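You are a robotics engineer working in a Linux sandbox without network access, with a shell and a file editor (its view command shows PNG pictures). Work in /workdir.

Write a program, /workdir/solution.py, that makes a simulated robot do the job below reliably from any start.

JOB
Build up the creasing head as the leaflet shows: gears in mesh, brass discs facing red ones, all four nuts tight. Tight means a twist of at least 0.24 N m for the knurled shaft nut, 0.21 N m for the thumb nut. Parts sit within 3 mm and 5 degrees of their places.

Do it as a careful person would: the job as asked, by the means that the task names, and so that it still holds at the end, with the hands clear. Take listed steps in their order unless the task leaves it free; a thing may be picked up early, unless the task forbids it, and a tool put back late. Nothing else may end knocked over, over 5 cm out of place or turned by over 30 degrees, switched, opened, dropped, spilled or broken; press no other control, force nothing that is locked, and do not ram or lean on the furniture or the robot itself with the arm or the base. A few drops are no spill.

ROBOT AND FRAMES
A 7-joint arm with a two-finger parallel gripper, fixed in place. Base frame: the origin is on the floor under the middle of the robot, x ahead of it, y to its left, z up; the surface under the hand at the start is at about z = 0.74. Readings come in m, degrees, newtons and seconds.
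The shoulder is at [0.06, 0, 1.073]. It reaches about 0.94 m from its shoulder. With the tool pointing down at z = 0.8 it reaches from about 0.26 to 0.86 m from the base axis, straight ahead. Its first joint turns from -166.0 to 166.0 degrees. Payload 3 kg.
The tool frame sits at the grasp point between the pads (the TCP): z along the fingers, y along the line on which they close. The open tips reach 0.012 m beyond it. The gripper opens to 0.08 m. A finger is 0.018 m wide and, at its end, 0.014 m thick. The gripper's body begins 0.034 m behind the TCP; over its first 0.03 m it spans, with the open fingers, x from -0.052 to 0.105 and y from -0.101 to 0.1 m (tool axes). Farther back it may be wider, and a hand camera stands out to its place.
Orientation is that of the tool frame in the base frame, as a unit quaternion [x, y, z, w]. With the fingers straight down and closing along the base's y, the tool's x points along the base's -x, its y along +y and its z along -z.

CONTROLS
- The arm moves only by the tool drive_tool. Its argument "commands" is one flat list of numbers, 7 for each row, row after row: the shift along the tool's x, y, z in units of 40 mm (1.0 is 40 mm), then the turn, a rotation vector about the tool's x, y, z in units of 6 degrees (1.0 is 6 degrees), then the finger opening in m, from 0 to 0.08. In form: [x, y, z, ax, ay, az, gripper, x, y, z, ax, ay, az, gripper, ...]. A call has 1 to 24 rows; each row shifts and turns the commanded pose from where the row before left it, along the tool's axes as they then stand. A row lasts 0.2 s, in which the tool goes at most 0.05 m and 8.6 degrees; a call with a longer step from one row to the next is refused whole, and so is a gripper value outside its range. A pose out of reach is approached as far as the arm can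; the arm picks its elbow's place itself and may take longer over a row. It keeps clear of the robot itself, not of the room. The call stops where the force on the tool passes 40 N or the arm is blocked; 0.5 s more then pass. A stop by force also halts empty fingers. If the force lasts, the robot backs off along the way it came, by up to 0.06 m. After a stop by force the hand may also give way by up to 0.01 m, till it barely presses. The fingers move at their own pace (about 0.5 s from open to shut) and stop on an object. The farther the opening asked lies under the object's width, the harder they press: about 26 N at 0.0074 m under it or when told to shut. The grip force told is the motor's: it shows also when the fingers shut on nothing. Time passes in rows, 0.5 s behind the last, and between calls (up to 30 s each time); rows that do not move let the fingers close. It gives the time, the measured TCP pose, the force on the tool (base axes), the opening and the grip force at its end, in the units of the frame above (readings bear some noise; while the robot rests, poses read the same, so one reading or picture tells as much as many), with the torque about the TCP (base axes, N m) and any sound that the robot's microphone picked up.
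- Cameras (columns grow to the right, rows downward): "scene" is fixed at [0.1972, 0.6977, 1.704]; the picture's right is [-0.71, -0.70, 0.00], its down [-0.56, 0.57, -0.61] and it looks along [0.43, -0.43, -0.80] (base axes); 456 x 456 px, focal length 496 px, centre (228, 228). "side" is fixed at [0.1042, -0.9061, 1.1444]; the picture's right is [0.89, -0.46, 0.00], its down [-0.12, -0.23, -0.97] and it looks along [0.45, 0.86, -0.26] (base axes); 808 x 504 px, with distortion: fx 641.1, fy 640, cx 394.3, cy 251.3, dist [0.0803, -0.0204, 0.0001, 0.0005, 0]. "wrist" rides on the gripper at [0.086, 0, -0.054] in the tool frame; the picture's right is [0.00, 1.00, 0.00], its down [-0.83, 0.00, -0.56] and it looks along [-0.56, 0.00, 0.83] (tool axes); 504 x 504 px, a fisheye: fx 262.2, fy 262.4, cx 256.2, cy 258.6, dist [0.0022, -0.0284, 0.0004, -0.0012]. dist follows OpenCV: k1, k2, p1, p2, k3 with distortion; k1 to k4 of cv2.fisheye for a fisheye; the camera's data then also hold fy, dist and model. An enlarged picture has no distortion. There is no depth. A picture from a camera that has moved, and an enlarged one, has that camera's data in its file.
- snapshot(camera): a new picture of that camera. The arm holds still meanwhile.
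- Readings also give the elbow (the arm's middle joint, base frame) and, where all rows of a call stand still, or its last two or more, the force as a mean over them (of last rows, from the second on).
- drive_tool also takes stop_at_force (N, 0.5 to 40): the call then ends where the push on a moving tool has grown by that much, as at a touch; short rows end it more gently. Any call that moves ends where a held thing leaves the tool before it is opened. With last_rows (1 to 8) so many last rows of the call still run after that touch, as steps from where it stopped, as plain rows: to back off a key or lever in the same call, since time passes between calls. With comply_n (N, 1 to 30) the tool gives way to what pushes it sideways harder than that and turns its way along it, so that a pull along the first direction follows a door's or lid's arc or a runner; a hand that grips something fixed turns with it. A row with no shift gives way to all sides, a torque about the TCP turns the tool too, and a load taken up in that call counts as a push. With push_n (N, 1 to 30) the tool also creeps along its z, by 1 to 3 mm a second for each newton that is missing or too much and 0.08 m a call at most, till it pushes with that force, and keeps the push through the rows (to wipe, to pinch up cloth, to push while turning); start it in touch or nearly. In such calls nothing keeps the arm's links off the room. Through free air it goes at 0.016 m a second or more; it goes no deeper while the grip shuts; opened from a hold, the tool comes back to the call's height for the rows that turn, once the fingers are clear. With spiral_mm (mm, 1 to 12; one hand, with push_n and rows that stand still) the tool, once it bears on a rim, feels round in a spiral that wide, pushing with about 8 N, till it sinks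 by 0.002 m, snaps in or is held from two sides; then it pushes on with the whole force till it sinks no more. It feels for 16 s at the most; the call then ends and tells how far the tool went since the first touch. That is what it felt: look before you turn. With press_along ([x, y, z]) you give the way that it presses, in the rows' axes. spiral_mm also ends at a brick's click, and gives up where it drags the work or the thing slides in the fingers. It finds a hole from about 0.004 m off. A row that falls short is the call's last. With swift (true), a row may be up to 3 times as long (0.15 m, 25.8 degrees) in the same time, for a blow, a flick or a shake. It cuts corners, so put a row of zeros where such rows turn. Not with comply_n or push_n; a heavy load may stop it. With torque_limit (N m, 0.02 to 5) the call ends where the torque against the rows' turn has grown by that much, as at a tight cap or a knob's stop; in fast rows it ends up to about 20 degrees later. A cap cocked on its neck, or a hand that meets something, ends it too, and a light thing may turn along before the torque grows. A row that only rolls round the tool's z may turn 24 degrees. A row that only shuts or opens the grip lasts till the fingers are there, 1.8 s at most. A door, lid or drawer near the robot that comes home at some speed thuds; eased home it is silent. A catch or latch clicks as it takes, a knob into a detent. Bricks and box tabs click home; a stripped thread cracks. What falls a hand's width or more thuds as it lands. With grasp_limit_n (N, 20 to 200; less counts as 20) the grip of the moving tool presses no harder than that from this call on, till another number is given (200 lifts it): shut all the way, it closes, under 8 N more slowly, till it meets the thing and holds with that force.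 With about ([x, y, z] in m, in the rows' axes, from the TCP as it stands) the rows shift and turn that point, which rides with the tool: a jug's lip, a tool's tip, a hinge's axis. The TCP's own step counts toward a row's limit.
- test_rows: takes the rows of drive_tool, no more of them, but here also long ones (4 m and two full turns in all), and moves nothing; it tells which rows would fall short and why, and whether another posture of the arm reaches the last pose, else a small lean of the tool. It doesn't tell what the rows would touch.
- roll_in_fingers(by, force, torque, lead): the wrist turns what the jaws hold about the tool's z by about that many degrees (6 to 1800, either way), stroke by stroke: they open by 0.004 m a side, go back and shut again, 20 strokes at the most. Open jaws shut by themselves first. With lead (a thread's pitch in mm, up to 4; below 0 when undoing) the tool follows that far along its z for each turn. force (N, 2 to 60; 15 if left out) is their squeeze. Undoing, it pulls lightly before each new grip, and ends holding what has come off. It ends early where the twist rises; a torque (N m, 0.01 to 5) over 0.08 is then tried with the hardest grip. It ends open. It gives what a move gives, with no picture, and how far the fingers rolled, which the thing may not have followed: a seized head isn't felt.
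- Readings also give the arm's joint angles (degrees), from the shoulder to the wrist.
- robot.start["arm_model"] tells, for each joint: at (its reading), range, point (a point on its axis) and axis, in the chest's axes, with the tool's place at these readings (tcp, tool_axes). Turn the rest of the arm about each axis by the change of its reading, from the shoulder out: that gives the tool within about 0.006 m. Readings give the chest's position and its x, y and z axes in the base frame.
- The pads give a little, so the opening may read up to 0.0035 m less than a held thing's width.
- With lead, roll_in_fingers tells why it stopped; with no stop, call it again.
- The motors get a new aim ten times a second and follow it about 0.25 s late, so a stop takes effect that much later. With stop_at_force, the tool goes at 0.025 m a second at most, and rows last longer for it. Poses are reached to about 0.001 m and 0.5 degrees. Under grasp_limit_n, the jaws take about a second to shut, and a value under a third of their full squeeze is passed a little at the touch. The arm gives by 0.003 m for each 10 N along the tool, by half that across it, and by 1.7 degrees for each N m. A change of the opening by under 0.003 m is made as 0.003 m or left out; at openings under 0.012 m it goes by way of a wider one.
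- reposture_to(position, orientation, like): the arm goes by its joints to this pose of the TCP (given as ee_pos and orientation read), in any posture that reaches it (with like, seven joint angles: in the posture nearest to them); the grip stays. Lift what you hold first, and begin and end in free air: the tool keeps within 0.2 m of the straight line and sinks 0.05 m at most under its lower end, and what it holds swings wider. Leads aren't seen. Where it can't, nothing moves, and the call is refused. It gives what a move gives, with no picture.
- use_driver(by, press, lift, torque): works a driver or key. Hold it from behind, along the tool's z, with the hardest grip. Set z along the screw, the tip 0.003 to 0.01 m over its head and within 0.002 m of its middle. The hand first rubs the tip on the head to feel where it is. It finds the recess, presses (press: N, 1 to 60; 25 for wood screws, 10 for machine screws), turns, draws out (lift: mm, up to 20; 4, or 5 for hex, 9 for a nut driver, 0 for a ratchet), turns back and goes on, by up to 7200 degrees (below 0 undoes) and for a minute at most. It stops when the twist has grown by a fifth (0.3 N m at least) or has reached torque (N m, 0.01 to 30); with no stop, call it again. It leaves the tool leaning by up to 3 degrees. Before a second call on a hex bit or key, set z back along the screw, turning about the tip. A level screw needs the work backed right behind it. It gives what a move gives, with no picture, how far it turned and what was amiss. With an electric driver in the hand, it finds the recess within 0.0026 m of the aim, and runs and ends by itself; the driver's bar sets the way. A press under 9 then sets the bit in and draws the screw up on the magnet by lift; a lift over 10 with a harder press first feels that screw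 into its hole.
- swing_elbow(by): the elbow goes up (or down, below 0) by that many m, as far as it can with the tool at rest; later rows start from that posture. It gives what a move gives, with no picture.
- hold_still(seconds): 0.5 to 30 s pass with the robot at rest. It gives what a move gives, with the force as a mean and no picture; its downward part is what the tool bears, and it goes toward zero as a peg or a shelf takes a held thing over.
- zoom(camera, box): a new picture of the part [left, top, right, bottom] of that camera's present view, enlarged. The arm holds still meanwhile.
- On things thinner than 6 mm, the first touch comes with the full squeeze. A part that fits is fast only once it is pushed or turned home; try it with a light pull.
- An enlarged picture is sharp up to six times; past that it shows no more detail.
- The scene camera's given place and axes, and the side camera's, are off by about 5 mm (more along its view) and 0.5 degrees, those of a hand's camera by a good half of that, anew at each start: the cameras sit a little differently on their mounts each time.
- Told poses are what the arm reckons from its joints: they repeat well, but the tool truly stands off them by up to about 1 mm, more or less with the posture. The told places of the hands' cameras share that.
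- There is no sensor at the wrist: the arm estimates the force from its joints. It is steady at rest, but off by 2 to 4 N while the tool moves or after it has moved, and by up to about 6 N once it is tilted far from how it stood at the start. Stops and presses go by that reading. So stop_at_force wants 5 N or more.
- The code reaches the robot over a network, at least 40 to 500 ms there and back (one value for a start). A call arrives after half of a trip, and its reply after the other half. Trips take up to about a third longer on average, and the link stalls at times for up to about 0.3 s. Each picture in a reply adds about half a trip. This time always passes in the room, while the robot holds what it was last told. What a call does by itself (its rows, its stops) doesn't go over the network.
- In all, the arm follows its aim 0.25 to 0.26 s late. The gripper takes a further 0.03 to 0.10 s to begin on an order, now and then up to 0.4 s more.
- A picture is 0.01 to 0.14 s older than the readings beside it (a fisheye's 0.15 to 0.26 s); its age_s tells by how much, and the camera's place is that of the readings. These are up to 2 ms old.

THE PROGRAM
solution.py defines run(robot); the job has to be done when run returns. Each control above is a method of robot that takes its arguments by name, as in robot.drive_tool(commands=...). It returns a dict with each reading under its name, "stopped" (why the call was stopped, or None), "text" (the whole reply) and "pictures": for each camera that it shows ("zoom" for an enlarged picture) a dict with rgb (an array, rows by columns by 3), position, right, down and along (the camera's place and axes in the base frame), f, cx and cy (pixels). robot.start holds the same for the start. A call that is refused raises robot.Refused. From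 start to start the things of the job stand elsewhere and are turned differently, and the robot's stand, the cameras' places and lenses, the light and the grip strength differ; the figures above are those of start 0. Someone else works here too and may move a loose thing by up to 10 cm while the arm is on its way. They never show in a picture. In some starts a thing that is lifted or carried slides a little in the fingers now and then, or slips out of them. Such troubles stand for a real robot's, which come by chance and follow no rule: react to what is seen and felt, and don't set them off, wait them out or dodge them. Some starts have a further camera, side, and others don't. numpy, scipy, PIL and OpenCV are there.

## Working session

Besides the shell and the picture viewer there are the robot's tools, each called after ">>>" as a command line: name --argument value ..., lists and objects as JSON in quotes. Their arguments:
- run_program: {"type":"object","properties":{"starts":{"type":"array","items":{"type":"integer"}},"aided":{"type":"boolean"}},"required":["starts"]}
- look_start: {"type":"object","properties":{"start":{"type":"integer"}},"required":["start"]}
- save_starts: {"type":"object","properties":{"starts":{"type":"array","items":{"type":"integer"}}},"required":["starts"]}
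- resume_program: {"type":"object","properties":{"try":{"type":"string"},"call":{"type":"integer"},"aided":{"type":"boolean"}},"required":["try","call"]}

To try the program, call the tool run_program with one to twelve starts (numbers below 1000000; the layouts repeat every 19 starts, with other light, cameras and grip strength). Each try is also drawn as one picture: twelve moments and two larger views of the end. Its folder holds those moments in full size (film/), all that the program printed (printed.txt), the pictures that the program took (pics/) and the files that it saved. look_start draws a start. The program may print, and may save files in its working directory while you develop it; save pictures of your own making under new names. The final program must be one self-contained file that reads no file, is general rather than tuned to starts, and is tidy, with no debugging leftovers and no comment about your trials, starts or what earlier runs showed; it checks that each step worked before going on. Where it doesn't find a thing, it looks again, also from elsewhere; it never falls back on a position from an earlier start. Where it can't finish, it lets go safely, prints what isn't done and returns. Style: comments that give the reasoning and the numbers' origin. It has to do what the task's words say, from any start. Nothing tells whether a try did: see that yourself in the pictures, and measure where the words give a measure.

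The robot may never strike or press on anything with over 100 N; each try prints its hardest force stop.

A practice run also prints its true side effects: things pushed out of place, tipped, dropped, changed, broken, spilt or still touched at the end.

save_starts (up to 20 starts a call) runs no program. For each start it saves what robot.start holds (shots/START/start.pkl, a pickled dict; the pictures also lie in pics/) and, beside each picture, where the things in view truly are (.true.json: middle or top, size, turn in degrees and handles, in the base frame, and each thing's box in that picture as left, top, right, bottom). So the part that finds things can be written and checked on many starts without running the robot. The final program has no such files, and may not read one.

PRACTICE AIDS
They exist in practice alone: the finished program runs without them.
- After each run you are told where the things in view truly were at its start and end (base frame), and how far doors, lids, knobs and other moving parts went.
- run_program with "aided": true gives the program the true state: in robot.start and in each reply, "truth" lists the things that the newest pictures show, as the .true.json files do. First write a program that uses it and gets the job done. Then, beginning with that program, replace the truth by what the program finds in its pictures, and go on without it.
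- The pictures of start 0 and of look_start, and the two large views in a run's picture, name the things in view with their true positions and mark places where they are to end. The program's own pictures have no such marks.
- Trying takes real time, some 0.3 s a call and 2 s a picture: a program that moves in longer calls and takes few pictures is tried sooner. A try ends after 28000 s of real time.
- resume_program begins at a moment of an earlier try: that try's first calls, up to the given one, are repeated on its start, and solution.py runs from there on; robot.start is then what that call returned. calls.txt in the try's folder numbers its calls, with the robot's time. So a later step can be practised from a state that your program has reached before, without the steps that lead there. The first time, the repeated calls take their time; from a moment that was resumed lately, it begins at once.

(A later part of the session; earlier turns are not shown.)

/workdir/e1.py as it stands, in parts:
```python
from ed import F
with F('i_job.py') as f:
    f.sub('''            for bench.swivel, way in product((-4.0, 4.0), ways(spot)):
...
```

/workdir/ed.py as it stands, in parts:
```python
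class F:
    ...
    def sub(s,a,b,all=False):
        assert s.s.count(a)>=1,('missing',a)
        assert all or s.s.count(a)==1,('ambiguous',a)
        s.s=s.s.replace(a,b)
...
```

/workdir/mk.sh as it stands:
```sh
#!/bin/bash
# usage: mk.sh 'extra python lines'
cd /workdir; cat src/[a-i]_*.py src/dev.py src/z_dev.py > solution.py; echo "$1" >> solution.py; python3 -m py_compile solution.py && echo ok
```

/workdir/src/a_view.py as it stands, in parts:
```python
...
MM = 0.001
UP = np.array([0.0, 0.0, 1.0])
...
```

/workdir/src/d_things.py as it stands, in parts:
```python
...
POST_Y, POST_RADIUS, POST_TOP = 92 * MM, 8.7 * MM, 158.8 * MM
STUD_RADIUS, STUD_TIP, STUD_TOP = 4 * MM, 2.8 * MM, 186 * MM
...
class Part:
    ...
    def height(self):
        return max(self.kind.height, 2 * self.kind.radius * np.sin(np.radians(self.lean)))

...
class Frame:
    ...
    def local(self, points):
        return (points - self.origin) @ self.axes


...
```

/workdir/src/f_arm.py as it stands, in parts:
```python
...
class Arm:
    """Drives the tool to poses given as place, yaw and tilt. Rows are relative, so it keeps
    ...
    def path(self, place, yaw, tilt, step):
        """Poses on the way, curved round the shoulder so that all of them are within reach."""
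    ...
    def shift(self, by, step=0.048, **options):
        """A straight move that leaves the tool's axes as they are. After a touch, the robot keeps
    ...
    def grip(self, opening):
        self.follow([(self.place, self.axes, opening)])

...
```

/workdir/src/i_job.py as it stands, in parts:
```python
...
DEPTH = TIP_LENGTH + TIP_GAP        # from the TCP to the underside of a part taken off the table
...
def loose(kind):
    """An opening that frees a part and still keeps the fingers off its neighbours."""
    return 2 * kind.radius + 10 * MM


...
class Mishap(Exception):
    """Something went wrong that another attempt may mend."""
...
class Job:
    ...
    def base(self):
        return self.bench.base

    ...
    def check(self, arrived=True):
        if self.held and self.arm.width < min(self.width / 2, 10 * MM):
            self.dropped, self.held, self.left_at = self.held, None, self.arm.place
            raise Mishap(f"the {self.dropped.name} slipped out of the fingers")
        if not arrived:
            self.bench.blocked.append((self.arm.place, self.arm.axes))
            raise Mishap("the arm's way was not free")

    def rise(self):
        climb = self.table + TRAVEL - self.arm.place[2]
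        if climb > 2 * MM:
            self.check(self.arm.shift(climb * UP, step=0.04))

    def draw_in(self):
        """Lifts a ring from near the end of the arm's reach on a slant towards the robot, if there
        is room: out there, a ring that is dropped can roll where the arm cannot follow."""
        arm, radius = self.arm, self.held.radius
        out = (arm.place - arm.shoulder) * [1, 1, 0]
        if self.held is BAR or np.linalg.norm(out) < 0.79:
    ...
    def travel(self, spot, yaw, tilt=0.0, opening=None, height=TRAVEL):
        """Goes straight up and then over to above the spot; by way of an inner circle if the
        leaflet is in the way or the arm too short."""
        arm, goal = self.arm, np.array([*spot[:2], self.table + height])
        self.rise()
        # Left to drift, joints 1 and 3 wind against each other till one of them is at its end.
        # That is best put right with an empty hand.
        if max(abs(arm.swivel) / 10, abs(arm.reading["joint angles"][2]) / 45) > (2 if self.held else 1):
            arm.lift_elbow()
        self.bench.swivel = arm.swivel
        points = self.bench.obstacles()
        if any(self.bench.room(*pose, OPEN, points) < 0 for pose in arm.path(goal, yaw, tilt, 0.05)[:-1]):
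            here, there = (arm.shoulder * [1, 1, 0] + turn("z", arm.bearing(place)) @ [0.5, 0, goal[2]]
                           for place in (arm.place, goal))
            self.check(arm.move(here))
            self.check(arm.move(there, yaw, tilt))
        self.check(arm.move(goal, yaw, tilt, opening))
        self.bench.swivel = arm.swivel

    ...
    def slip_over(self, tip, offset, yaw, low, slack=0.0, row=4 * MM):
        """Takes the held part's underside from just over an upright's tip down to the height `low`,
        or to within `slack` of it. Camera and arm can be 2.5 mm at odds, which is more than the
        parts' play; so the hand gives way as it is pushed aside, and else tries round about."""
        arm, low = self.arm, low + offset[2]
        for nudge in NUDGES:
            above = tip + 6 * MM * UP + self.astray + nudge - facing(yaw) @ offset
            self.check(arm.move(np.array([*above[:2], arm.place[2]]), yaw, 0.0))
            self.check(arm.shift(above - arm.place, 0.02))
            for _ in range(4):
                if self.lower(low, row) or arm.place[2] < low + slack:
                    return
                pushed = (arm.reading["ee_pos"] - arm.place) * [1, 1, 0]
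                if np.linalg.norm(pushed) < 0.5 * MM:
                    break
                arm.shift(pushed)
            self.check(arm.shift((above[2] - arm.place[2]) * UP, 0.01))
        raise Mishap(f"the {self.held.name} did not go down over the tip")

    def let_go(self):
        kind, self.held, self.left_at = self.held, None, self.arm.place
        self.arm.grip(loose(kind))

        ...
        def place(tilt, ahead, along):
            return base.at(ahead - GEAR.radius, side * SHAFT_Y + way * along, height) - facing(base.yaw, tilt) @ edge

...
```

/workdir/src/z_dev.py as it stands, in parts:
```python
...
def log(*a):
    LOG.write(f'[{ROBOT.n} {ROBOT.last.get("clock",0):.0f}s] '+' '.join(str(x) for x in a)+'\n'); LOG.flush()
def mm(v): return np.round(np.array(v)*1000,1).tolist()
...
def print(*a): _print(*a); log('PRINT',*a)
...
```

View /workdir/runs/049_start188/film.png

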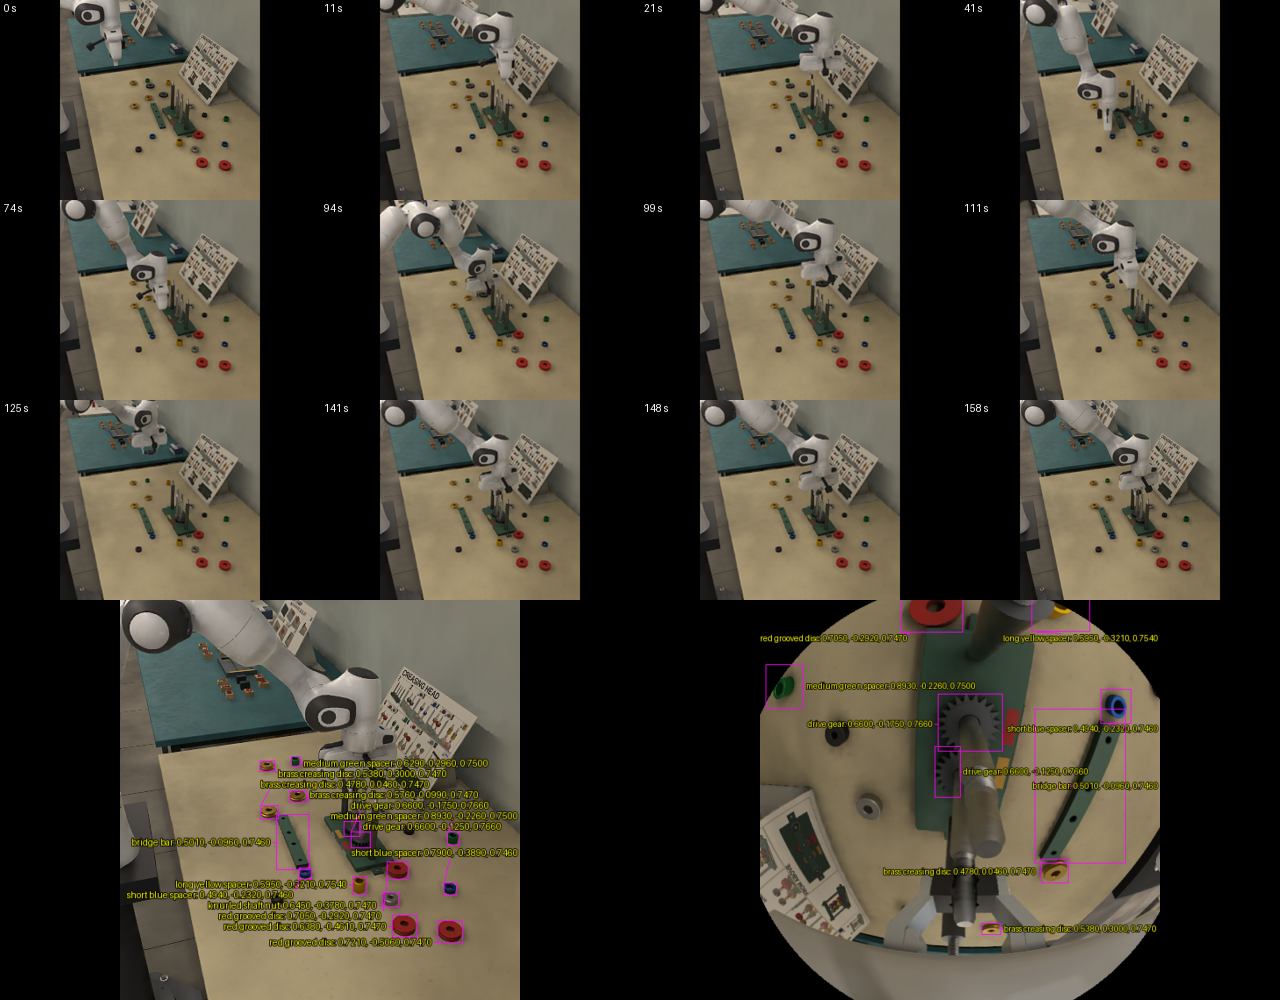

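```bash
cd /workdir; cut -c1-200 runs/049_start188/calls.txt | sed -n 40,82p; ls runs/049_start188 runs/049_start188/pics | tr '\n' ' '; cat src/dev.py; cat src/z_dev.py | sed -n 1,126p
```

```text
40 102.2 s drive_tool
41 105.4 s drive_tool
42 106.5 s drive_tool
43 107.7 s drive_tool
44 110.7 s drive_tool
45 111.1 s zoom
46 114.2 s drive_tool
47 115.8 s drive_tool
48 116.2 s snapshot
49 118.1 s drive_tool
50 121.1 s drive_tool
51 122.6 s drive_tool
52 124.6 s drive_tool
53 127.0 s drive_tool
54 127.3 s zoom
55 129.2 s drive_tool
56 130.2 s drive_tool
57 133.3 s drive_tool
58 134.9 s drive_tool
59 136.2 s drive_tool
60 137.1 s drive_tool
61 138.1 s drive_tool
62 139.0 s drive_tool
63 139.9 s drive_tool
64 140.9 s drive_tool
65 141.8 s drive_tool
66 142.8 s drive_tool
67 143.8 s drive_tool
68 144.7 s drive_tool
69 145.7 s drive_tool
70 146.6 s drive_tool
71 147.6 s drive_tool
72 148.5 s drive_tool
73 149.4 s drive_tool
74 150.4 s drive_tool
75 151.3 s drive_tool
76 152.3 s drive_tool
77 153.2 s drive_tool
78 154.2 s drive_tool
79 155.1 s drive_tool
80 156.1 s drive_tool
81 157.1 s drive_tool
82 158.0 s drive_tool
runs/049_start188: calls.txt film film.png pics printed.txt solution.py  runs/049_start188/pics: 000_scene.json 000_scene.png 000_side.json 000_side.png 000_wrist.json 000_wrist.png 002_wrist.json 002_wrist.png 005_wrist.json 005_wrist.png 007_wrist.json 007_wrist.png 009_wrist.json 009_wrist.png 011_zoom.json 011_zoom.png 013_wrist.json 013_wrist.png 016_wrist.json 016_wrist.png 018_wrist.json 018_wrist.png 019_zoom.json 019_zoom.png 033_wrist.json 033_wrist.png 036_wrist.json 036_wrist.png 040_wrist.json 040_wrist.png 048_zoom.json 048_zoom.png 056_zoom.json 056_zoom.png 060_wrist.json 060_wrist.png 068_zoom.json 068_zoom.png 
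class Trace:
    def __init__(s, robot):
        s._r = robot; s.start = robot.start; s.Refused = robot.Refused; s.n = 0; s.log = []; s.f = open('trace.txt', 'w'); s.t0=time.time()
        s.last = robot.start
    def __getattr__(s, name):
        def call(**kw):
            import pickle
            try:
                r = getattr(s._r, name)(**kw)
            except s.Refused as e:
                s.f.write(f'REFUSED {name} {e}\n'); s.f.flush(); raise
            s.n += 1
            if 'ee_pos' in r: s.last = r
            rec = {k: v for k, v in r.items() if k not in ('pictures',)}
            s.log.append((s.n, name, kw, rec, {k: s.last[k] for k in ('ee_pos', 'orientation', 'joint angles', 'gripper_width')}))
            a = {k: (v if k != 'commands' else len(v)//7) for k, v in kw.items()}
            line = f'{s.n} [{time.time()-s.t0:.0f}] {name} {a}'
            if 'ee_pos' in r:
                line += ' ' + ' '.join(f'{r[k]}' for k in ('clock', 'ee_pos', 'orientation', 'contact_force', 'torque', 'gripper_width', 'grip_force', 'joint angles', 'stopped'))
                line += ' ' + str({k: v for k, v in r.items() if k not in ('clock', 'ee_pos', 'orientation', 'contact_force', 'torque', 'gripper_width', 'grip_force', 'joint angles', 'stopped', 'text', 'pictures', 'truth', 'elbow', 'chest position', 'chest axes', "joints allow a turn about the tool's z of")})
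            elif name == 'test_rows': line += ' ' + r['text']
            s.f.write(line + '\n'); s.f.flush()
            return r
        return call
    def save(s):
        import pickle
        pickle.dump(s.log, open('trace.pkl', 'wb'))


# ================================================================= DEV
import pickle, os, traceback
KINDS={k.name:k for k in RINGS+(BAR,)}
def dump(job,step,robot):
    b=job.bench; a=job.arm
    st={k:v for k,v in a.robot.start.items() if k!='pictures'}; st['pictures']={'wrist':a.lens}
    d=dict(step=step,call=robot.n,start=st,mount=a.mount,seats=a.seats,seat=a.seat,opening=a.opening,place=a.place,axes=a.axes,base=(b.base.origin,b.base.yaw),leaflet=b.leaflet and (b.leaflet.origin,b.leaflet.yaw),
           parts=[(p.kind.name,p.place,p.doubt,p.yaw,p.lean) for p in b.parts],stack=b.stack,bridged=b.bridged,bare=b.bare,
           job={k:v for k,v in job.__dict__.items() if k not in('arm','bench','held','grasp','dragged','dropped')})
    pickle.dump(d,open(f'state{step}.pkl','wb'))
def restore(robot,path):
    d=pickle.load(open(path,'rb')); now=robot.start; robot.start=d['start']; robot.n=d['call']
    job=Job(robot); a=job.arm; a.reading=now; a.mount=d['mount']; a.seats=d['seats']; a.seat=d['seat']; a.opening=d['opening']; a.place=d['place']; a.axes=d['axes']
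    b=job.bench=Bench(Base(*d['base']),a.shoulder); b.leaflet=d['leaflet'] and Frame(*d['leaflet']); b.parts=[Part(KINDS[n],*r) for n,*r in d['parts']]
    b.stack=d['stack']; b.bridged=d['bridged']; b.bare=d['bare']; job.__dict__.update(d['job'])
    return job,d['step']
LOG=open('log.txt','w'); ROBOT=None
def log(*a):
    LOG.write(f'[{ROBOT.n} {ROBOT.last.get("clock",0):.0f}s] '+' '.join(str(x) for x in a)+'\n'); LOG.flush()
def mm(v): return np.round(np.array(v)*1000,1).tolist()
_vi=View.__init__
def _init(v,picture,mount=None): v.picture=picture; _vi(v,picture,mount)
View.__init__=_init
_locate=locate
def locate(view,kind,place,axes,shifts,turns,hides=None,frame=None):
    import inspect
    s=_locate(view,kind,place,axes,shifts,turns,hides,frame); who=inspect.stack()[1].function
    if frame is None:
        log('  ',who,kind.name,f'share {s.share:.2f}',mm(s.shift),s.turns[1:].round(1).tolist())
        keep(who,view,kind,s.place,s.axes,s.share,dict(guess=place,gaxes=axes))
    return s
def keep(who,view,kind,place,axes,share,more):
    os.makedirs('fits',exist_ok=True)
    pickle.dump(dict(picture=view.picture,eye=view.eye,axes=view.axes,kind=kind.name,place=place,paxes=axes,share=share,who=who,tool=JOB.arm.hand,table=JOB.table,**more),open(f'fits/{ROBOT.n:04d}_{who}.pkl','wb'))
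_fallen=locate_fallen
def locate_fallen(view,kind,middle,table,hides,may_rest,axis):
    t=time.time(); p,share=_fallen(view,kind,middle,table,hides,may_rest,axis); A=turn('z',p.yaw)@turn('y',p.lean); c=p.place+p.height/2*UP
    if A[:,2]@(c-view.eye)>0: A=A*[1,-1,-1]
    log('  FALLEN',kind.name,f'share {share:.2f}',mm(JOB.base.local(p.place)),f'yaw {p.yaw-JOB.base.yaw:.0f} lean {p.lean:.0f} {time.time()-t:.0f}s')
    keep('zfallen',view,kind,c-kind.height/2*A[:,2],A,share,dict(middle=middle))
    return p,share
def wrapm(cls,name,fmt):
    f=getattr(cls,name)
    def g(self,*a,**k):
        r=f(self,*a,**k); log(name,fmt(self,a,r)); return r
    setattr(cls,name,g)
def gtxt(j,g,room): return 'NONE' if g is None else f'yaw {g.yaw-j.base.yaw:.0f} tilt {g.tilt} op {g.opening*1000:.0f} lift {g.lift*1000:.0f} aside {g.aside*1000:.0f} swing {g.swing:.0f} room {room*1000:.1f}'
wrapm(Job,'choose',lambda j,a,r:f'{r[0].kind.name} at {mm(j.base.local(r[0].place)[:2])} doubt {r[0].doubt*1000:.1f} {gtxt(j,r[1],r[2])}')
wrapm(Job,'take',lambda j,a,r:f'width {j.arm.width} grip {j.arm.reading["grip_force"]} z {j.arm.reading["ee_pos"][2]} F {j.arm.reading["contact_force"]} swivel {j.arm.swivel:.0f}')
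wrapm(Job,'set_down',lambda j,a,r:f'{mm(j.base.local(j.bench.parts[-1].place)[:2])} z {j.arm.reading["ee_pos"][2]}')
wrapm(Job,'feel_table',lambda j,a,r:f'{r:.4f} was {j.table:.4f} F {j.arm.reading["contact_force"]}')
wrapm(Job,'survey',lambda j,a,r:f'base {mm(j.base.origin)} {j.base.yaw:.2f} mount {mm(j.arm.mount)} parts '+' '.join(f'{k.name.split()[-2]}:{sum(p.kind is k for p in j.bench.parts)}' for k in KINDS.values()))
wrapm(Job,'start_nut',lambda j,a,r:f'astray {mm(j.astray[:2])} underside {j.underside-j.table:.4f}')
wrapm(Job,'drag',lambda j,a,r:f'{a[0].kind.name} by {mm(a[1][-1][1]@j.base.axes)} now '+str([mm(j.base.local(p.place)[:2]) for p in j.bench.parts if p.kind is a[0].kind]))
wrapm(Job,'draw_in',lambda j,a,r:f'z {j.arm.place[2]-j.table:.3f} reach {np.hypot(*(j.source-j.arm.shoulder)[:2]):.3f}')
wrapm(Job,'turn_over',lambda j,a,r:f'at {mm(j.base.local(j.source)[:2])} yaw {j.grasp.yaw-j.base.yaw:.0f}')
wrapm(Job,'roll_gear',lambda j,a,r:str(a))
wrapm(Job,'get_at',lambda j,a,r:f'{a[0].kind.name} {gtxt(j,a[1],a[2])}')
wrapm(Job,'run_down',lambda j,a,r:f'z {j.arm.place[2]:.4f} yaw {j.arm.yaw:.0f} underside {j.underside-j.table:.4f}')
wrapm(Job,'tighten',lambda j,a,r:f'{r:.2f} yaw {j.arm.yaw:.0f}')
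wrapm(Job,'search',lambda j,a,r:f'{a[0].name} {len(a[1])} {r}')
_lift=Arm.lift_elbow
def lift(a):
    s,p=a.swivel,a.place; _lift(a); log(f'lift_elbow {s:.1f} -> {a.swivel:.1f} moved {mm(a.place-p)}')
Arm.lift_elbow=lift
wrapm(Job,'let_go',lambda j,a,r:f'z {j.arm.reading["ee_pos"][2]} yaw {j.arm.yaw-j.base.yaw:.1f}')
_print=print
def print(*a): _print(*a); log('PRINT',*a)
_attempt=Job.attempt
def run(robot):
    global ROBOT,JOB
    robot=ROBOT=Trace(robot); t0=time.time(); k=0
    try:
        if RESUME: JOB,first=restore(robot,RESUME)
        else:
            JOB=Job(robot); JOB.attempt(JOB.survey); first=FIRST
        job=JOB
        if HOOK: HOOK(job)
        try:
            for k,(name,*call) in enumerate(job.steps()):
                if k<first or k in SKIP: continue
                if k>=LAST: break
                dump(job,k,robot); log(f'== {k} {name}')
                if ABSENT and call[0]==job.put_ring and k%ABSENT==0:
                    log('absent:'); job.behold(call[1],job.base.at(0,call[2]*SHAFT_Y,job.bench.stack[call[2]]))
                job.attempt(*call)
            else: k+=1
            dump(job,k,robot)
        except (Stuck,robot.Refused) as e: print('STUCK',k,e)
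        job.withdraw(); _print('done',k,f'sim {robot.last["clock"]:.0f}s real {time.time()-t0:.0f}s')
    except Exception as e:
        _print(traceback.format_exc()[-700:]); log(traceback.format_exc())
    robot.save()
def juggle(job,kinds,n):
    for k in range(n):
        kind=kinds[k%len(kinds)]
        def once():
            job.fetch(kind); job.travel(job.base.at(-0.1,0,0),job.base.yaw+90); job.inspect(); job.set_down()
        try: job.attempt(once)
        except Stuck as e: print('STUCK',e); break
HOOK=None; RESUME=None; LAST=99; FIRST=1; SKIP=(); ABSENT=0
def topple(job,kind):
    part,grasp,room=job.choose(kind); bench=job.bench
    if not (grasp and grasp.plain): job.fetch(kind); job.set_down(); part=bench.parts[-1]
    ways=[Grasp(yaw,-26,min(2*kind.radius+16*MM,OPEN)) for yaw in bench.yaws(part.place,job.base.yaw+90)]
    grasp,room=bench.roomiest([ways],part.place)
    if room<1*MM:
        job.fetch(kind); job.set_down(); part=bench.parts[-1]
        ways=[Grasp(yaw,-26,min(2*kind.radius+16*MM,OPEN)) for yaw in bench.yaws(part.place,job.base.yaw+90)]
        grasp,room=bench.roomiest([ways],part.place)
    job.take(part,grasp,room); job.grasp=replace(job.grasp,swing=68); job.set_down(); bench.parts.pop()
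    job.dropped,job.left_at=kind,job.arm.place
def drop_at(job,kind,x,y,z):
    job.fetch(kind); job.travel(job.base.at(x,y,0),job.base.yaw+90); job.arm.shift((job.table+z+DEPTH-job.arm.place[2])*UP,0.02)
    job.let_go(); job.dropped=kind
def recover(job,kind):
    def once():
        job.fetch(kind); job.travel(job.base.at(-0.1,0,0),job.base.yaw+90); job.inspect(); job.set_down()
    job.attempt(once)
def trial(job,items):
    for f,kind,*a in items:
        log('#### ',f.__name__,kind.name,a)
        try: job.attempt(f,job,kind,*a); log('#### recover'); recover(job,kind)
        except Stuck as e: print('STUCK',e)
```

```bash
cd /workdir; cat > solution.py <<'EOF'
import numpy as np
def show(tag,r):
    print(tag,{k:r.get(k) for k in ('clock','ee_pos','orientation','contact_force','torque','gripper_width','grip_force','joint angles','elbow','stopped')})
def run(robot):
    show('start',robot.start)
    print(robot.start['text'][:900])
    r=robot.hold_still(seconds=0.5); show('rest',r)
    robot.snapshot(camera='side'); robot.snapshot(camera='wrist'); robot.snapshot(camera='scene')
    r=robot.drive_tool(commands=[0,0,0,0,0,0,0.065]); show('open',r)
    r=robot.drive_tool(commands=[0,0,-0.75,0,0,0,0.065]*3); show('rise',r); print(r['text'][:900])
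    r=robot.hold_still(seconds=0.5); show('rest',r)
EOF
```

```text
(no output)
```

>>> resume_program --try "049_start188" --call 57

```text
start 188: the program ran to its end; ended at 138 s after 7 calls; force stops 0; side effects: none; picture: runs/050_start188/film.png
truly, at the start (base frame, m): drive gear middle [0.628, 0.231, 0.746], turned 79.0 degrees; short blue spacer middle [0.79, -0.389, 0.746], turned -149.0 degrees; brass creasing disc middle [0.478, 0.046, 0.747], turned 53.0 degrees; long yellow spacer middle [0.595, -0.321, 0.754], turned 15.0 degrees; brass creasing disc middle [0.538, 0.3, 0.747], turned 35.0 degrees; medium green spacer middle [0.893, -0.226, 0.75], turned 119.0 degrees; brass creasing disc middle [0.576, 0.099, 0.747], turned 136.0 degrees; drive gear middle [0.67, 0.107, 0.746], turned -82.0 degrees; short blue spacer middle [0.494, -0.232, 0.746], turned 90.0 degrees; red grooved disc middle [0.721, -0.506, 0.747], turned 86.0 degrees; long yellow spacer middle [0.743, 0.22, 0.754], turned 159.0 degrees; red grooved disc middle [0.638, -0.461, 0.747], turned 138.0 degrees; medium green spacer middle [0.629, 0.296, 0.75], turned -166.0 degrees; red grooved disc middle [0.705, -0.292, 0.747], turned -133.0 degrees; bridge bar middle [0.572, -0.075, 0.746], turned 85.0 degrees; knurled shaft nut middle [0.645, -0.378, 0.747], turned 174.0 degrees
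truly, at the end (base frame, m): drive gear middle [0.66, -0.125, 0.766], turned 85.0 degrees; short blue spacer middle [0.79, -0.389, 0.746], turned -149.0 degrees; brass creasing disc middle [0.478, 0.046, 0.747], turned 53.0 degrees; long yellow spacer middle [0.595, -0.321, 0.754], turned 15.0 degrees; brass creasing disc middle [0.538, 0.3, 0.747], turned 35.0 degrees; medium green spacer middle [0.893, -0.226, 0.75], turned 119.0 degrees; brass creasing disc middle [0.576, 0.099, 0.747], turned 136.0 degrees; drive gear middle [0.66, -0.175, 0.766], turned -77.0 degrees; short blue spacer middle [0.494, -0.232, 0.746], turned 90.0 degrees; red grooved disc middle [0.721, -0.506, 0.747], turned 86.0 degrees; long yellow spacer middle [0.743, 0.22, 0.754], turned 159.0 degrees; red grooved disc middle [0.638, -0.461, 0.747], turned 138.0 degrees; medium green spacer middle [0.629, 0.296, 0.75], turned -166.0 degrees; red grooved disc middle [0.705, -0.292, 0.747], turned -133.0 degrees; bridge bar middle [0.501, -0.096, 0.746], turned 87.0 degrees; knurled shaft nut middle [0.645, -0.378, 0.747], turned 174.0 degrees
-26.7, 24.8, 15.4, 113.3, -9.2, 42.9, -102.5], 'elbow': [0.253, -0.0718, 1.3261], 'stopped': 'stopped in row 12: the held thing left the tool; the commanded pose is now the measured one'}
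clock: 133.3
ee_pos: [0.6598, -0.1263, 0.8944]
orientation: [0.747, -0.665, 0.001, -0.002]
contact_force: [-1.0, 1.1, 1.4]
torque: [0.0, -0.23, 0.3]
gripper_width: 0.0114
grip_force: 27.8
joint angles: [-26.7, 24.8, 15.4, 113.3, -9.2, 42.9, -102.5]
elbow: [0.253, -0.0718, 1.3261]
joints allow a turn about the tool's z of: [260.0, -130.0]
chest position: [0.0001, 0.0002, 1.0731]
chest axes: [[1.0, 0.0, 0.0], [0.0, 1.0, 0.0], [0.0, 0.0, 1.0]]
stopped in row 12: the held thing left the tool; the commanded pose is now the measured one
rest {'clock': 134.4, 'ee_pos': [0.6599, -0.1263, 0.8944], 'orientation': [0.747, -0.665, 0.001, -0.002], 'contact_force': [-0.5, 1.0, 1.7], 'torque': [0.03, -0.08, 0.33], 'gripper_width': 0.0114, 'grip_force': 27.8, 'joint angles': [-26.7, 24.8, 15.4, 113.3, -9.2, 42.9, -102.5], 'elbow': [0.253, -0.0718, 1.3261], 'stopped': None}
open {'clock': 136.0, 'ee_pos': [0.6598, -0.1263, 0.8944], 'orientation': [0.747, -0.665, 0.001, -0.002], 'contact_force': [-1.4, 1.1, 1.5], 'torque': [-0.02, -0.13, 0.29], 'gripper_width': 0.065, 'grip_force': 0.0, 'joint angles': [-26.6, 24.8, 15.4, 113.3, -9.2, 42.9, -102.5], 'elbow': [0.253, -0.0718, 1.3261], 'stopped': None}
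rise {'clock': 137.2, 'ee_pos': [0.6588, -0.1263, 0.985], 'orientation': [0.747, -0.665, 0.001, -0.002], 'contact_force': [-1.9, -1.0, 1.7], 'torque': [0.18, -0.14, 0.14], 'gripper_width': 0.065, 'grip_force': 0.1, 'joint angles': [-27.8, 16.6, 16.9, 110.6, -5.8, 53.5, -104.7], 'elbow': [0.2177, -0.0559, 1.3529], 'stopped': None}
clock: 137.2
ee_pos: [0.6588, -0.1263, 0.985]
orientation: [0.747, -0.665, 0.001, -0.002]
contact_force: [-1.9, -1.0, 1.7]
torque: [0.18, -0.14, 0.14]
gripper_width: 0.065
grip_force: 0.1
joint angles: [-27.8, 16.6, 16.9, 110.6, -5.8, 53.5, -104.7]
elbow: [0.2177, -0.0559, 1.3529]
joints allow a turn about the tool's z of: [230.0, -110.0]
chest position: [0.0001, 0.0002, 1.0731]
chest axes: [[1.0, 0.0, 0.0], [0.0, 1.0, 0.0], [0.0, 0.0, 1.0]]
rest {'clock': 138.3, 'ee_pos': [0.659, -0.1263, 0.9847], 'orientation': [0.747, -0.665, 0.001, -0.002], 'contact_force': [-1.8, -1.0, 1.8], 'torque': [0.17, -0.14, 0.14], 'gripper_width': 0.065, 'grip_force': 0.0, 'joint angles': [-27.8, 16.7, 16.9, 110.6, -5.8, 53.5, -104.7], 'elbow': [0.2177, -0.0559, 1.3529], 'stopped': None}
```

```bash
cd /workdir; cat > /tmp/e.py <<'EOF'
import sys; sys.path.insert(0,'/workdir')
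from ed import F
with F('i_job.py') as f:
    f.sub('''        if self.held and self.arm.width < min(self.width / 2, 10 * MM):
            self.dropped, self.held, self.left_at = self.held, None, self.arm.place
            raise''','''        # Fingers that lose a part over an upright shut on that, and stay up to 17 mm apart.
        # But a part that was taken askew may turn in them, and then read as little as its height.
        if self.held and self.arm.width < (0.7 * self.width if self.upright else min(self.width / 2, 10 * MM)):
            self.dropped = self.held
            self.let_go()
            raise''')
    f.sub('''    def rise(self):
        climb''','''    def rise(self):
        """Goes straight up. A part that has caught on an upright is not torn off it, but left there."""
        x, y, z = np.abs(self.base.local(self.arm.place))
        if self.held and x < 15 * MM and y < POST_Y + 15 * MM and z < STUD_TOP + DEPTH:
            free = self.arm.shift((STUD_TOP + DEPTH - z) * UP, 4 * MM, stop_at_force=15)
            self.check()
            if not free:
                self.let_go()
                raise Mishap("the part in the hand has caught on an upright")
        climb''')
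    f.sub('''            self.check(arm.shift((above[2] - arm.place[2]) * UP, 0.01))
''','''            self.rise()
''')
EOF
python3 /tmp/e.py; grep -n "suppress(Mishap" -A3 src/i_job.py; python3 - <<'EOF'
import re
print(open('/workdir/ed.py').read())
EOF
cat lib.py | head -30
```

```text
762:            with suppress(Mishap):
763-                self.rise()
764-            if not self.held:
765-                self.arm.grip(OPEN)
--
774:                with suppress(Mishap, Stuck):
775-                    if self.held:
776-                        self.set_down()
777:            with suppress(Mishap):
778-                self.travel(self.base.at(-0.18, 0, 0), self.base.yaw, height=0.3)
779-
780-
class F:
    def __init__(s,p): s.p='/workdir/src/'+p; s.s=open(s.p).read()
    def __enter__(s): return s
    def __exit__(s,t,*a):
        if t is None: open(s.p,'w').write(s.s)
    def sub(s,a,b,all=False):
        assert s.s.count(a)>=1,('missing',a)
        assert all or s.s.count(a)==1,('ambiguous',a)
        s.s=s.s.replace(a,b)
    def between(s,a,b,new):
        i=s.s.index(a); j=s.s.index(b,i) if b else len(s.s)
        s.s=s.s[:i]+new+s.s[j:]

from devlib import *; from mont import mont
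import sys
for f in sorted(glob.glob('/workdir/src/[a-i]_*.py')): exec(open(f).read())
cal=pickle.load(open('/workdir/cal.pkl','rb'))
KINDS={k.name:k for k in RINGS+(BAR,)}
MP=np.array([0.0862,0,-0.0541]); MA=Rotation.from_matrix([[0,1,0],[-0.8268,0,-0.5626],[-0.5626,0,0.8268]]).as_matrix()
def tool(v):
    axes=v.told_axes.T@MA; return v.told_eye-axes@MP,axes
def show(v,kind,s,sc=1):
    o=[(s.place+e[0]@s.axes.T,) for e in outline_of(kind,(v.eye-s.place)@s.axes)]
    return draw(v,o,None,sc)
def getfit(path):
    d=pickle.load(open(path,'rb')); v=View(d['picture']); v.eye=d['eye']; v.axes=d['axes']; d['view']=v; d['K']=KINDS[d['kind']]
    if 'off' in d:
        off=d['off']; d['guess']=d['place']; d['place'],d['paxes']=d['place']+d['paxes']@off[:3],d['paxes']@Rotation.from_euler('YZ',off[3:],degrees=True).as_matrix()
    d['s']=Sighting(d['place'],d['paxes'],None,None,d['share']); d['path']=path
    return d
def crop(d,s=None,size=400,overlay=True,gain=1.0):
    v=d['view']; s=s or d['s']; k=d['K']; P=np.concatenate([s.place+e[0]@s.axes.T for e in outline_of(k,(v.eye-s.place)@s.axes)])
    u=v.project(P); u=u[u[:,0]>-1e3]; c=(u.min(0)+u.max(0))/2; h=np.ptp(u,axis=0).max()*0.62; f=size/2/h
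    M=np.array([[f,0,size/2-f*c[0]],[0,f,size/2-f*c[1]]]); im=cv2.warpAffine(np.clip(v.rgb[:,:,::-1]*gain,0,255).astype(np.uint8),M,(size,size),flags=cv2.INTER_CUBIC)
    if overlay:
        for p in u: cv2.circle(im,tuple(int(x) for x in (M@[*p,1])*16),16,(0,255,0),-1,cv2.LINE_AA,4)
    cv2.putText(im,f"{os.path.basename(d['path'])[:-4]} {s.share:.2f}",(3,14),0,0.45,(0,255,255),1)
    return im
def state(path):
    d=pickle.load(open(path,'rb')); b=Bench(Base(*d['base']),np.array([.06,0,1.073])); b.leaflet=d['leaflet'] and Frame(*d['leaflet']); b.parts=[Part(KINDS[n],*r) for n,*r in d['parts']]
    b.stack=d['stack']; b.bridged=d['bridged']; b.bare=d['bare']; return b
```

```bash
cd /workdir; cat > /tmp/e.py <<'EOF'
import sys; sys.path.insert(0,'/workdir')
from ed import F
with F('i_job.py') as f:
    f.sub('''                self.let_go()
                raise Mishap("the part in the hand has caught on an upright")''','''                self.let_go()
                self.rise()
                raise Mishap("the part in the hand has caught on an upright")''')
EOF
python3 /tmp/e.py
cat > hook_slip.txt <<'EOF'
import inspect as _insp
def HOOK(job):
    low0=Job.lower; rest0=Arm.rest; over0=Job.slip_over
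    def lower(j,z,row=4*MM):
        if _insp.stack()[1].function=='slip_over' and PLAN and PLAN[0][:2]==('slip',j.held.name):
            share=PLAN.pop(0)[2]; j.arm.shift((z-j.arm.place[2])*share*UP,row,stop_at_force=7)
            j.arm.grip(loose(j.held)); j.arm.grip(0.0); log('#### made slip',j.held.name,share,'width',j.arm.width); j.check()
        return low0(j,z,row)
    def rest(a):
        if _insp.stack()[1].function=='start_nut' and PLAN and PLAN[0][:2]==('catch',job.held.name):
            PLAN.pop(0); a.shift(-4*MM*UP); log('#### made mishap'); raise Mishap('made up')
        rest0(a)
    def slip_over(j,*a):
        if PLAN and PLAN[0][:2]==('off',j.held.name):
            old=j.astray; j.astray=old+MM*np.array(PLAN.pop(0)[2]); log('#### astray',mm(j.astray)); over0(j,*a); j.astray=old
        else: over0(j,*a)
        log('slip_over ends at',mm(j.base.local(j.arm.place)))
    Job.lower=lower; Arm.rest=rest; Job.slip_over=slip_over
EOF
./mk.sh "$(cat hook_slip.txt)
PLAN=[('slip',GEAR.name,1.0),('slip',GEAR.name,0.5),('slip',BLUE.name,1.0),('slip',BLUE.name,0.3),('off',RED.name,(4,0,0)),('off',BRASS.name,(0,5,0)),('off',YELLOW.name,(-4,-3,0)),('slip',YELLOW.name,1.0)]
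RESUME='/workdir/runs/046_start160/state2.pkl'; LAST=10"
```

```text
ok
```

>>> resume_program --try "046_start160" --call 22

```text
start 160: the program ran to its end; ended at 372 s after 195 calls; force stops 1, the hardest at 40 N; side effects: none; picture: runs/051_start160/film.png
truly, at the start (base frame, m): drive gear middle [0.824, 0.151, 0.746], turned -37.0 degrees; short blue spacer middle [0.55, -0.235, 0.746], turned -11.0 degrees; brass creasing disc middle [0.623, 0.472, 0.747], turned -93.0 degrees; long yellow spacer middle [0.675, -0.238, 0.754], turned 111.0 degrees; brass creasing disc middle [0.357, 0.31, 0.747], turned 102.0 degrees; medium green spacer middle [0.586, 0.128, 0.75], turned 134.0 degrees; brass creasing disc middle [0.41, 0.544, 0.747], turned 121.0 degrees; drive gear middle [0.571, 0.374, 0.746], turned -138.0 degrees; short blue spacer middle [0.916, -0.012, 0.746], turned 88.0 degrees; red grooved disc middle [0.556, -0.344, 0.747], turned 150.0 degrees; long yellow spacer middle [0.772, 0.275, 0.754], turned 168.0 degrees; red grooved disc middle [0.475, -0.218, 0.747], turned 34.0 degrees; medium green spacer middle [0.746, 0.518, 0.75], turned 140.0 degrees; red grooved disc middle [0.704, -0.108, 0.747], turned 30.0 degrees; bridge bar middle [0.49, 0.04, 0.746], turned 83.0 degrees; knurled shaft nut middle [0.631, -0.07, 0.747], turned 79.0 degrees
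truly, at the end (base frame, m): drive gear middle [0.66, 0.175, 0.766], turned -29.0 degrees; short blue spacer middle [0.66, 0.125, 0.778], turned -40.0 degrees; brass creasing disc middle [0.623, 0.472, 0.747], turned -93.0 degrees; long yellow spacer middle [0.66, 0.125, 0.812], turned 101.0 degrees; brass creasing disc middle [0.66, 0.175, 0.791], turned 91.0 degrees; medium green spacer middle [0.586, 0.128, 0.75], turned 134.0 degrees; brass creasing disc middle [0.41, 0.544, 0.747], turned 121.0 degrees; drive gear middle [0.66, 0.125, 0.766], turned -124.0 degrees; short blue spacer middle [0.66, 0.175, 0.778], turned 81.0 degrees; red grooved disc middle [0.556, -0.344, 0.747], turned 150.0 degrees; long yellow spacer middle [0.66, 0.175, 0.812], turned 165.0 degrees; red grooved disc middle [0.475, -0.218, 0.747], turned 34.0 degrees; medium green spacer middle [0.746, 0.518, 0.75], turned 140.0 degrees; red grooved disc middle [0.66, 0.125, 0.791], turned 36.0 degrees; bridge bar middle [0.49, 0.04, 0.746], turned 83.0 degrees; knurled shaft nut middle [0.631, -0.07, 0.747], turned 79.0 degrees
Trying again: the drive gear slipped out of the fingers.
Trying again: the drive gear slipped out of the fingers.
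Trying again: the short blue spacer slipped out of the fingers.
Trying again: the short blue spacer slipped out of the fingers.
Trying again: the long yellow spacer slipped out of the fingers.
done 10 sim 372s real 452s
```

```bash
cd /workdir; grep -v "choose\|draw_in\|take width\|get_at\|hover" runs/051_start160/log.txt | cut -c1-150; grep -n "passed its limit" runs/051_start160/trace.txt | cut -c1-420
```

```text
[22 46s] == 2 put a drive gear on the shaft by the red label
[32 63s]    inspect drive gear share 0.60 [0.1, 0.1, 0.6] [-0.4, 6.1]
[37 72s] #### made slip drive gear 1.0 width 0.0122
[38 73s] let_go z 0.8858 yaw 90.0
[38 73s] PRINT Trying again: the drive gear slipped out of the fingers.
[42 78s]    behold drive gear share 0.61 [0.2, 0.2, 0.6] [0.0, 1.9]
[42 78s] == 3 put a drive gear on the shaft by the yellow label
[51 94s]    inspect drive gear share 0.61 [0.2, 0.1, 0.0] [-0.7, -0.8]
[56 102s] #### made slip drive gear 0.5 width 0.0099
[57 103s] let_go z 0.9101 yaw 97.9
[57 103s] PRINT Trying again: the drive gear slipped out of the fingers.
[61 108s]    behold drive gear share 0.61 [-0.3, 0.2, -0.0] [0.0, 6.6]
[61 108s] == 4 put a short blue spacer on the shaft by the red label
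[70 124s]    inspect short blue spacer share 0.90 [0.0, 0.2, 0.6] [0.0, 0.0]
[75 132s] #### made slip short blue spacer 1.0 width 0.0122
[76 133s] let_go z 0.8848 yaw 90.0
[76 133s] PRINT Trying again: the short blue spacer slipped out of the fingers.
[80 139s]    behold short blue spacer share 0.64 [0.5, -0.2, -0.1] [0.0, -0.0]
[80 139s] == 5 put a short blue spacer on the shaft by the yellow label
[82 144s] lift_elbow -14.9 -> 0.0 moved [0.1, -0.1, -2.7]
[97 169s] set_down [-145.0, -280.0] z 0.7563
[107 186s]    inspect short blue spacer share 0.90 [0.4, 0.2, 0.8] [-0.1, 0.0]
[112 193s] #### made slip short blue spacer 0.3 width 0.0099
[113 194s] let_go z 0.9187 yaw 90.0
[113 194s] PRINT Trying again: the short blue spacer slipped out of the fingers.
[117 200s]    behold short blue spacer share 0.57 [-0.0, 0.1, -0.5] [0.0, 0.0]
[117 200s] == 6 put a red disc on the shaft by the red label
[119 204s] lift_elbow 3.7 -> 0.7 moved [-0.7, -0.1, -0.6]
[129 218s]    inspect red disc share 0.87 [0.1, 0.2, 0.9] [-0.1, -0.0]
[129 218s] #### astray [4.0, 0.0, 0.0]
[142 244s] slip_over ends at [2.0, -25.1, 146.0]
[143 245s] let_go z 0.8843 yaw 90.0
[146 249s]    behold red disc share 0.71 [0.2, -0.5, -0.6] [-0.0, 0.0]
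[146 249s] == 7 put a brass disc on the shaft by the yellow label
[155 266s]    inspect brass disc share 0.80 [-0.4, 0.1, 0.2] [0.1, -0.0]
[155 266s] #### astray [0.0, 5.0, 0.0]
[160 278s] slip_over ends at [-0.0, 30.4, 146.0]
[161 279s] let_go z 0.8863 yaw 90.0
[164 284s]    behold brass disc share 0.63 [0.2, -0.0, -0.7] [0.0, -0.0]
[164 284s] == 8 put a long yellow spacer on the shaft by the red label
[173 300s]    inspect long yellow spacer share 0.86 [0.4, 0.2, 0.8] [0.0, 0.0]
[173 300s] #### astray [-4.0, -3.0, 0.0]
[178 308s] #### made slip long yellow spacer 1.0 width 0.0131
[179 308s] let_go z 0.8998 yaw 89.9
[179 308s] PRINT Trying again: the long yellow spacer slipped out of the fingers.
[183 314s]    behold long yellow spacer share 0.66 [0.1, 0.1, -0.7] [-0.0, -0.0]
[183 314s] == 9 put a long yellow spacer on the shaft by the yellow label
[185 318s] lift_elbow 4.6 -> 1.2 moved [-0.4, -0.1, -0.1]
[198 338s] set_down [-145.0, 140.0] z 0.7557
[208 354s]    inspect long yellow spacer share 0.88 [0.3, 0.1, 0.7] [-0.1, -0.0]
[212 364s] slip_over ends at [-4.0, 21.7, 146.0]
[213 366s] let_go z 0.8864 yaw 90.0
[216 370s]    behold long yellow spacer share 0.62 [0.5, -0.2, -0.4] [0.0, -0.0]
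156:178 [378] drive_tool {'commands': 1} 307.5 [0.6604, 0.1214, 0.8991] [-0.706, 0.708, -0.001, 0.004] [-3.2, 0.7, -0.1] [-0.07, -0.23, 0.05] 0.0131 3.9 [6.6, 23.5, 5.1, 113.6, -2.9, 42.6, -76.4] stopped in row 1: the force on the tool passed its limit at 40 N (the readings are from after the stop); the commanded pose is now the measured one {'mean force': [-0.02, 0.98, 1.12], 'stops so far': '1, the hardest at 40 N'
```

```bash
cd /workdir; ./mk.sh "$(cat hook_slip.txt)
PLAN=[('catch',SHAFT_NUT.name),('slip',SHAFT_NUT.name,0.6),('slip',BAR.name,0.5),('catch',THUMB_NUT.name),('slip',THUMB_NUT.name,0.5)]
RESUME='/workdir/runs/046_start160/state16.pkl'"
```

```text
ok
```

>>> resume_program --try "046_start160" --call 319

```text
start 160: the program ran to its end; ended at 1461 s after 632 calls; force stops 1, the hardest at 40 N; side effects: none; picture: runs/052_start160/film.png
truly, at the start (base frame, m): drive gear middle [0.824, 0.151, 0.746], turned -37.0 degrees; short blue spacer middle [0.55, -0.235, 0.746], turned -11.0 degrees; brass creasing disc middle [0.623, 0.472, 0.747], turned -93.0 degrees; long yellow spacer middle [0.675, -0.238, 0.754], turned 111.0 degrees; brass creasing disc middle [0.357, 0.31, 0.747], turned 102.0 degrees; medium green spacer middle [0.586, 0.128, 0.75], turned 134.0 degrees; brass creasing disc middle [0.41, 0.544, 0.747], turned 121.0 degrees; drive gear middle [0.571, 0.374, 0.746], turned -138.0 degrees; short blue spacer middle [0.916, -0.012, 0.746], turned 88.0 degrees; red grooved disc middle [0.556, -0.344, 0.747], turned 150.0 degrees; long yellow spacer middle [0.772, 0.275, 0.754], turned 168.0 degrees; red grooved disc middle [0.475, -0.218, 0.747], turned 34.0 degrees; medium green spacer middle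 [0.746, 0.518, 0.75], turned 140.0 degrees; red grooved disc middle [0.704, -0.108, 0.747], turned 30.0 degrees; bridge bar middle [0.49, 0.04, 0.746], turned 83.0 degrees; knurled shaft nut middle [0.631, -0.07, 0.747], turned 79.0 degrees
truly, at the end (base frame, m): drive gear middle [0.66, 0.175, 0.766], turned -31.0 degrees; short blue spacer middle [0.66, 0.124, 0.778], turned -14.0 degrees; brass creasing disc middle [0.66, 0.175, 0.833], turned -95.0 degrees; long yellow spacer middle [0.66, 0.125, 0.812], turned 95.0 degrees; brass creasing disc middle [0.66, 0.175, 0.791], turned 93.0 degrees; medium green spacer middle [0.66, 0.175, 0.85], turned 132.0 degrees; brass creasing disc middle [0.66, 0.175, 0.867], turned 118.0 degrees; drive gear middle [0.66, 0.125, 0.766], turned -143.0 degrees; short blue spacer middle [0.66, 0.175, 0.778], turned 90.0 degrees; red grooved disc middle [0.66, 0.125, 0.867], turned 138.0 degrees; long yellow spacer middle [0.66, 0.175, 0.812], turned 165.0 degrees; red grooved disc middle [0.66, 0.125, 0.833], turned 24.0 degrees; medium green spacer middle [0.66, 0.125, 0.85], turned 111.0 degrees; red grooved disc middle [0.66, 0.125, 0.791], turned 26.0 degrees; bridge bar middle [0.66, 0.15, 0.905], turned 90.0 degrees; knurled shaft nut middle [0.66, 0.175, 0.881], turned 98.0 degrees
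Trying again: made up.
Trying again: the shaft nut slipped out of the fingers.
Trying again: the bridge bar slipped out of the fingers.
Trying again: made up.
Trying again: the thumb nut slipped out of the fingers.
done 25 sim 1461s real 1142s
```

```bash
cd /workdir; grep -v "choose\|draw_in\|take width\|get_at\|hover" runs/052_start160/log.txt | cut -c1-130; grep "passed its limit" runs/052_start160/trace.txt | cut -c1-260
```

```text
[319 577s] == 16 start the shaft nut by the red label
[328 592s]    inspect shaft nut share 0.72 [0.0, 0.2, 1.2] [0.1, 0.0]
[334 607s] slip_over ends at [0.0, -25.0, 159.4]
[337 613s] #### made mishap
[337 613s] PRINT Trying again: made up.
[339 615s] let_go z 0.8984 yaw 40.0
[344 621s]    behold shaft nut share 0.66 [0.0, 0.3, 10.0] [-0.0, 0.0]
[344 621s] start_nut astray [0.0, 0.0] underside -0.7391
[344 621s] == 17 tighten the shaft nut by the red label
[346 622s]    behold shaft nut share 0.68 [0.2, 0.4, 10.2] [-0.0, 0.0]
[453 768s] run_down z 0.8886 yaw 61 underside 0.1340
[490 801s] tighten 0.42 yaw 41
[493 804s]    behold shaft nut share 0.68 [0.3, 0.4, 0.2] [-0.0, 0.0]
[493 804s] == 18 start the shaft nut by the yellow label
[495 810s] lift_elbow -6.0 -> -0.3 moved [0.2, 0.3, -0.9]
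[505 823s]    inspect shaft nut share 0.72 [0.4, 0.2, 1.1] [-0.2, 0.0]
[510 833s] #### made slip shaft nut 0.6 width 0.0099
[511 835s] let_go z 0.9112 yaw 140.0
[511 835s] PRINT Trying again: the shaft nut slipped out of the fingers.
[515 841s]    behold shaft nut share 0.71 [0.1, 0.5, 10.5] [-0.0, 0.0]
[515 841s] start_nut astray [0.0, 0.0] underside 0.1340
[515 841s] == 19 tighten the shaft nut by the yellow label
[517 842s]    behold shaft nut share 0.71 [-0.1, 0.4, 10.6] [-0.0, -0.0]
[629 1003s] run_down z 0.8876 yaw 59 underside 0.1339
[666 1036s] tighten 0.36 yaw 41
[669 1039s]    behold shaft nut share 0.72 [0.1, 0.3, -0.2] [0.0, 0.0]
[669 1039s] == 20 lay the bridge bar on
[678 1055s]    inspect bridge bar share 0.62 [1.2, 0.2, 0.5] [0.2, -0.2]
[683 1064s] #### made slip bridge bar 0.5 width 0.0
[684 1065s] let_go z 0.9301 yaw 90.0
[684 1065s] PRINT Trying again: the bridge bar slipped out of the fingers.
[688 1070s]    behold bridge bar share 0.55 [0.1, 0.2, 0.1] [-0.1, -0.0]
[688 1070s] == 21 start the thumb nut by the red label
[700 1094s] set_down [-145.0, -265.0] z 0.7554
[710 1110s]    inspect thumb nut share 0.65 [-0.3, 0.2, 0.6] [0.5, -0.0]
[714 1118s] slip_over ends at [-0.2, -92.0, 191.7]
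[718 1128s] #### made mishap
[718 1128s] PRINT Trying again: made up.
[720 1130s] let_go z 0.9319 yaw -68.4
[725 1137s] lift_elbow -15.6 -> -0.4 moved [-0.0, -1.5, 18.5]
[727 1140s]    behold thumb nut share 0.75 [-0.1, 0.3, 6.7] [-0.0, -0.0]
[727 1140s] start_nut astray [0.0, 0.0] underside 0.1339
[727 1140s] == 22 tighten the thumb nut by the red label
[729 1141s]    behold thumb nut share 0.73 [-0.0, 0.1, 7.0] [-0.0, -0.0]
[776 1226s] run_down z 0.9252 yaw 121 underside 0.1704
[813 1258s] tighten 0.40 yaw 71
[816 1262s]    behold thumb nut share 0.75 [0.1, 0.0, 0.0] [0.0, 0.0]
[816 1262s] == 23 start the thumb nut by the yellow label
[818 1269s] lift_elbow 6.9 -> -0.8 moved [-0.3, -0.2, -0.2]
[831 1290s] set_down [-145.0, -85.0] z 0.7553
[841 1308s]    inspect thumb nut share 0.65 [-0.1, 0.2, 0.4] [0.6, 0.0]
[846 1315s] #### made slip thumb nut 0.5 width 0.0269
[852 1322s] let_go z 0.9436 yaw 186.1
[852 1322s] PRINT Trying again: the thumb nut slipped out of the fingers.
[856 1329s]    behold thumb nut share 0.77 [0.2, 0.2, 7.7] [-0.0, -0.0]
[856 1329s] start_nut astray [0.0, 0.0] underside 0.1704
[856 1329s] == 24 tighten the thumb nut by the yellow label
[858 1330s]    behold thumb nut share 0.70 [0.2, 0.2, 7.7] [0.0, 0.0]
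[910 1421s] run_down z 0.9251 yaw -21 underside 0.1702
[947 1455s] tighten 0.39 yaw 87
[950 1459s]    behold thumb nut share 0.74 [0.2, 0.0, 0.2] [-0.0, 0.0]
851 [988] drive_tool {'commands': 1} 1320.7 [0.6587, 0.2415, 0.9462] [0.999, 0.053, -0.009, 0.001] [-2.1, 0.3, 2.6] [-0.02, -0.14, -0.09] 0.0 22.5 [7.8, 25.7, 15.8, 102.9, -8.3, 53.5, -159.0] stopped in row 1: the force on the tool passed its limit at 40 N (th
```

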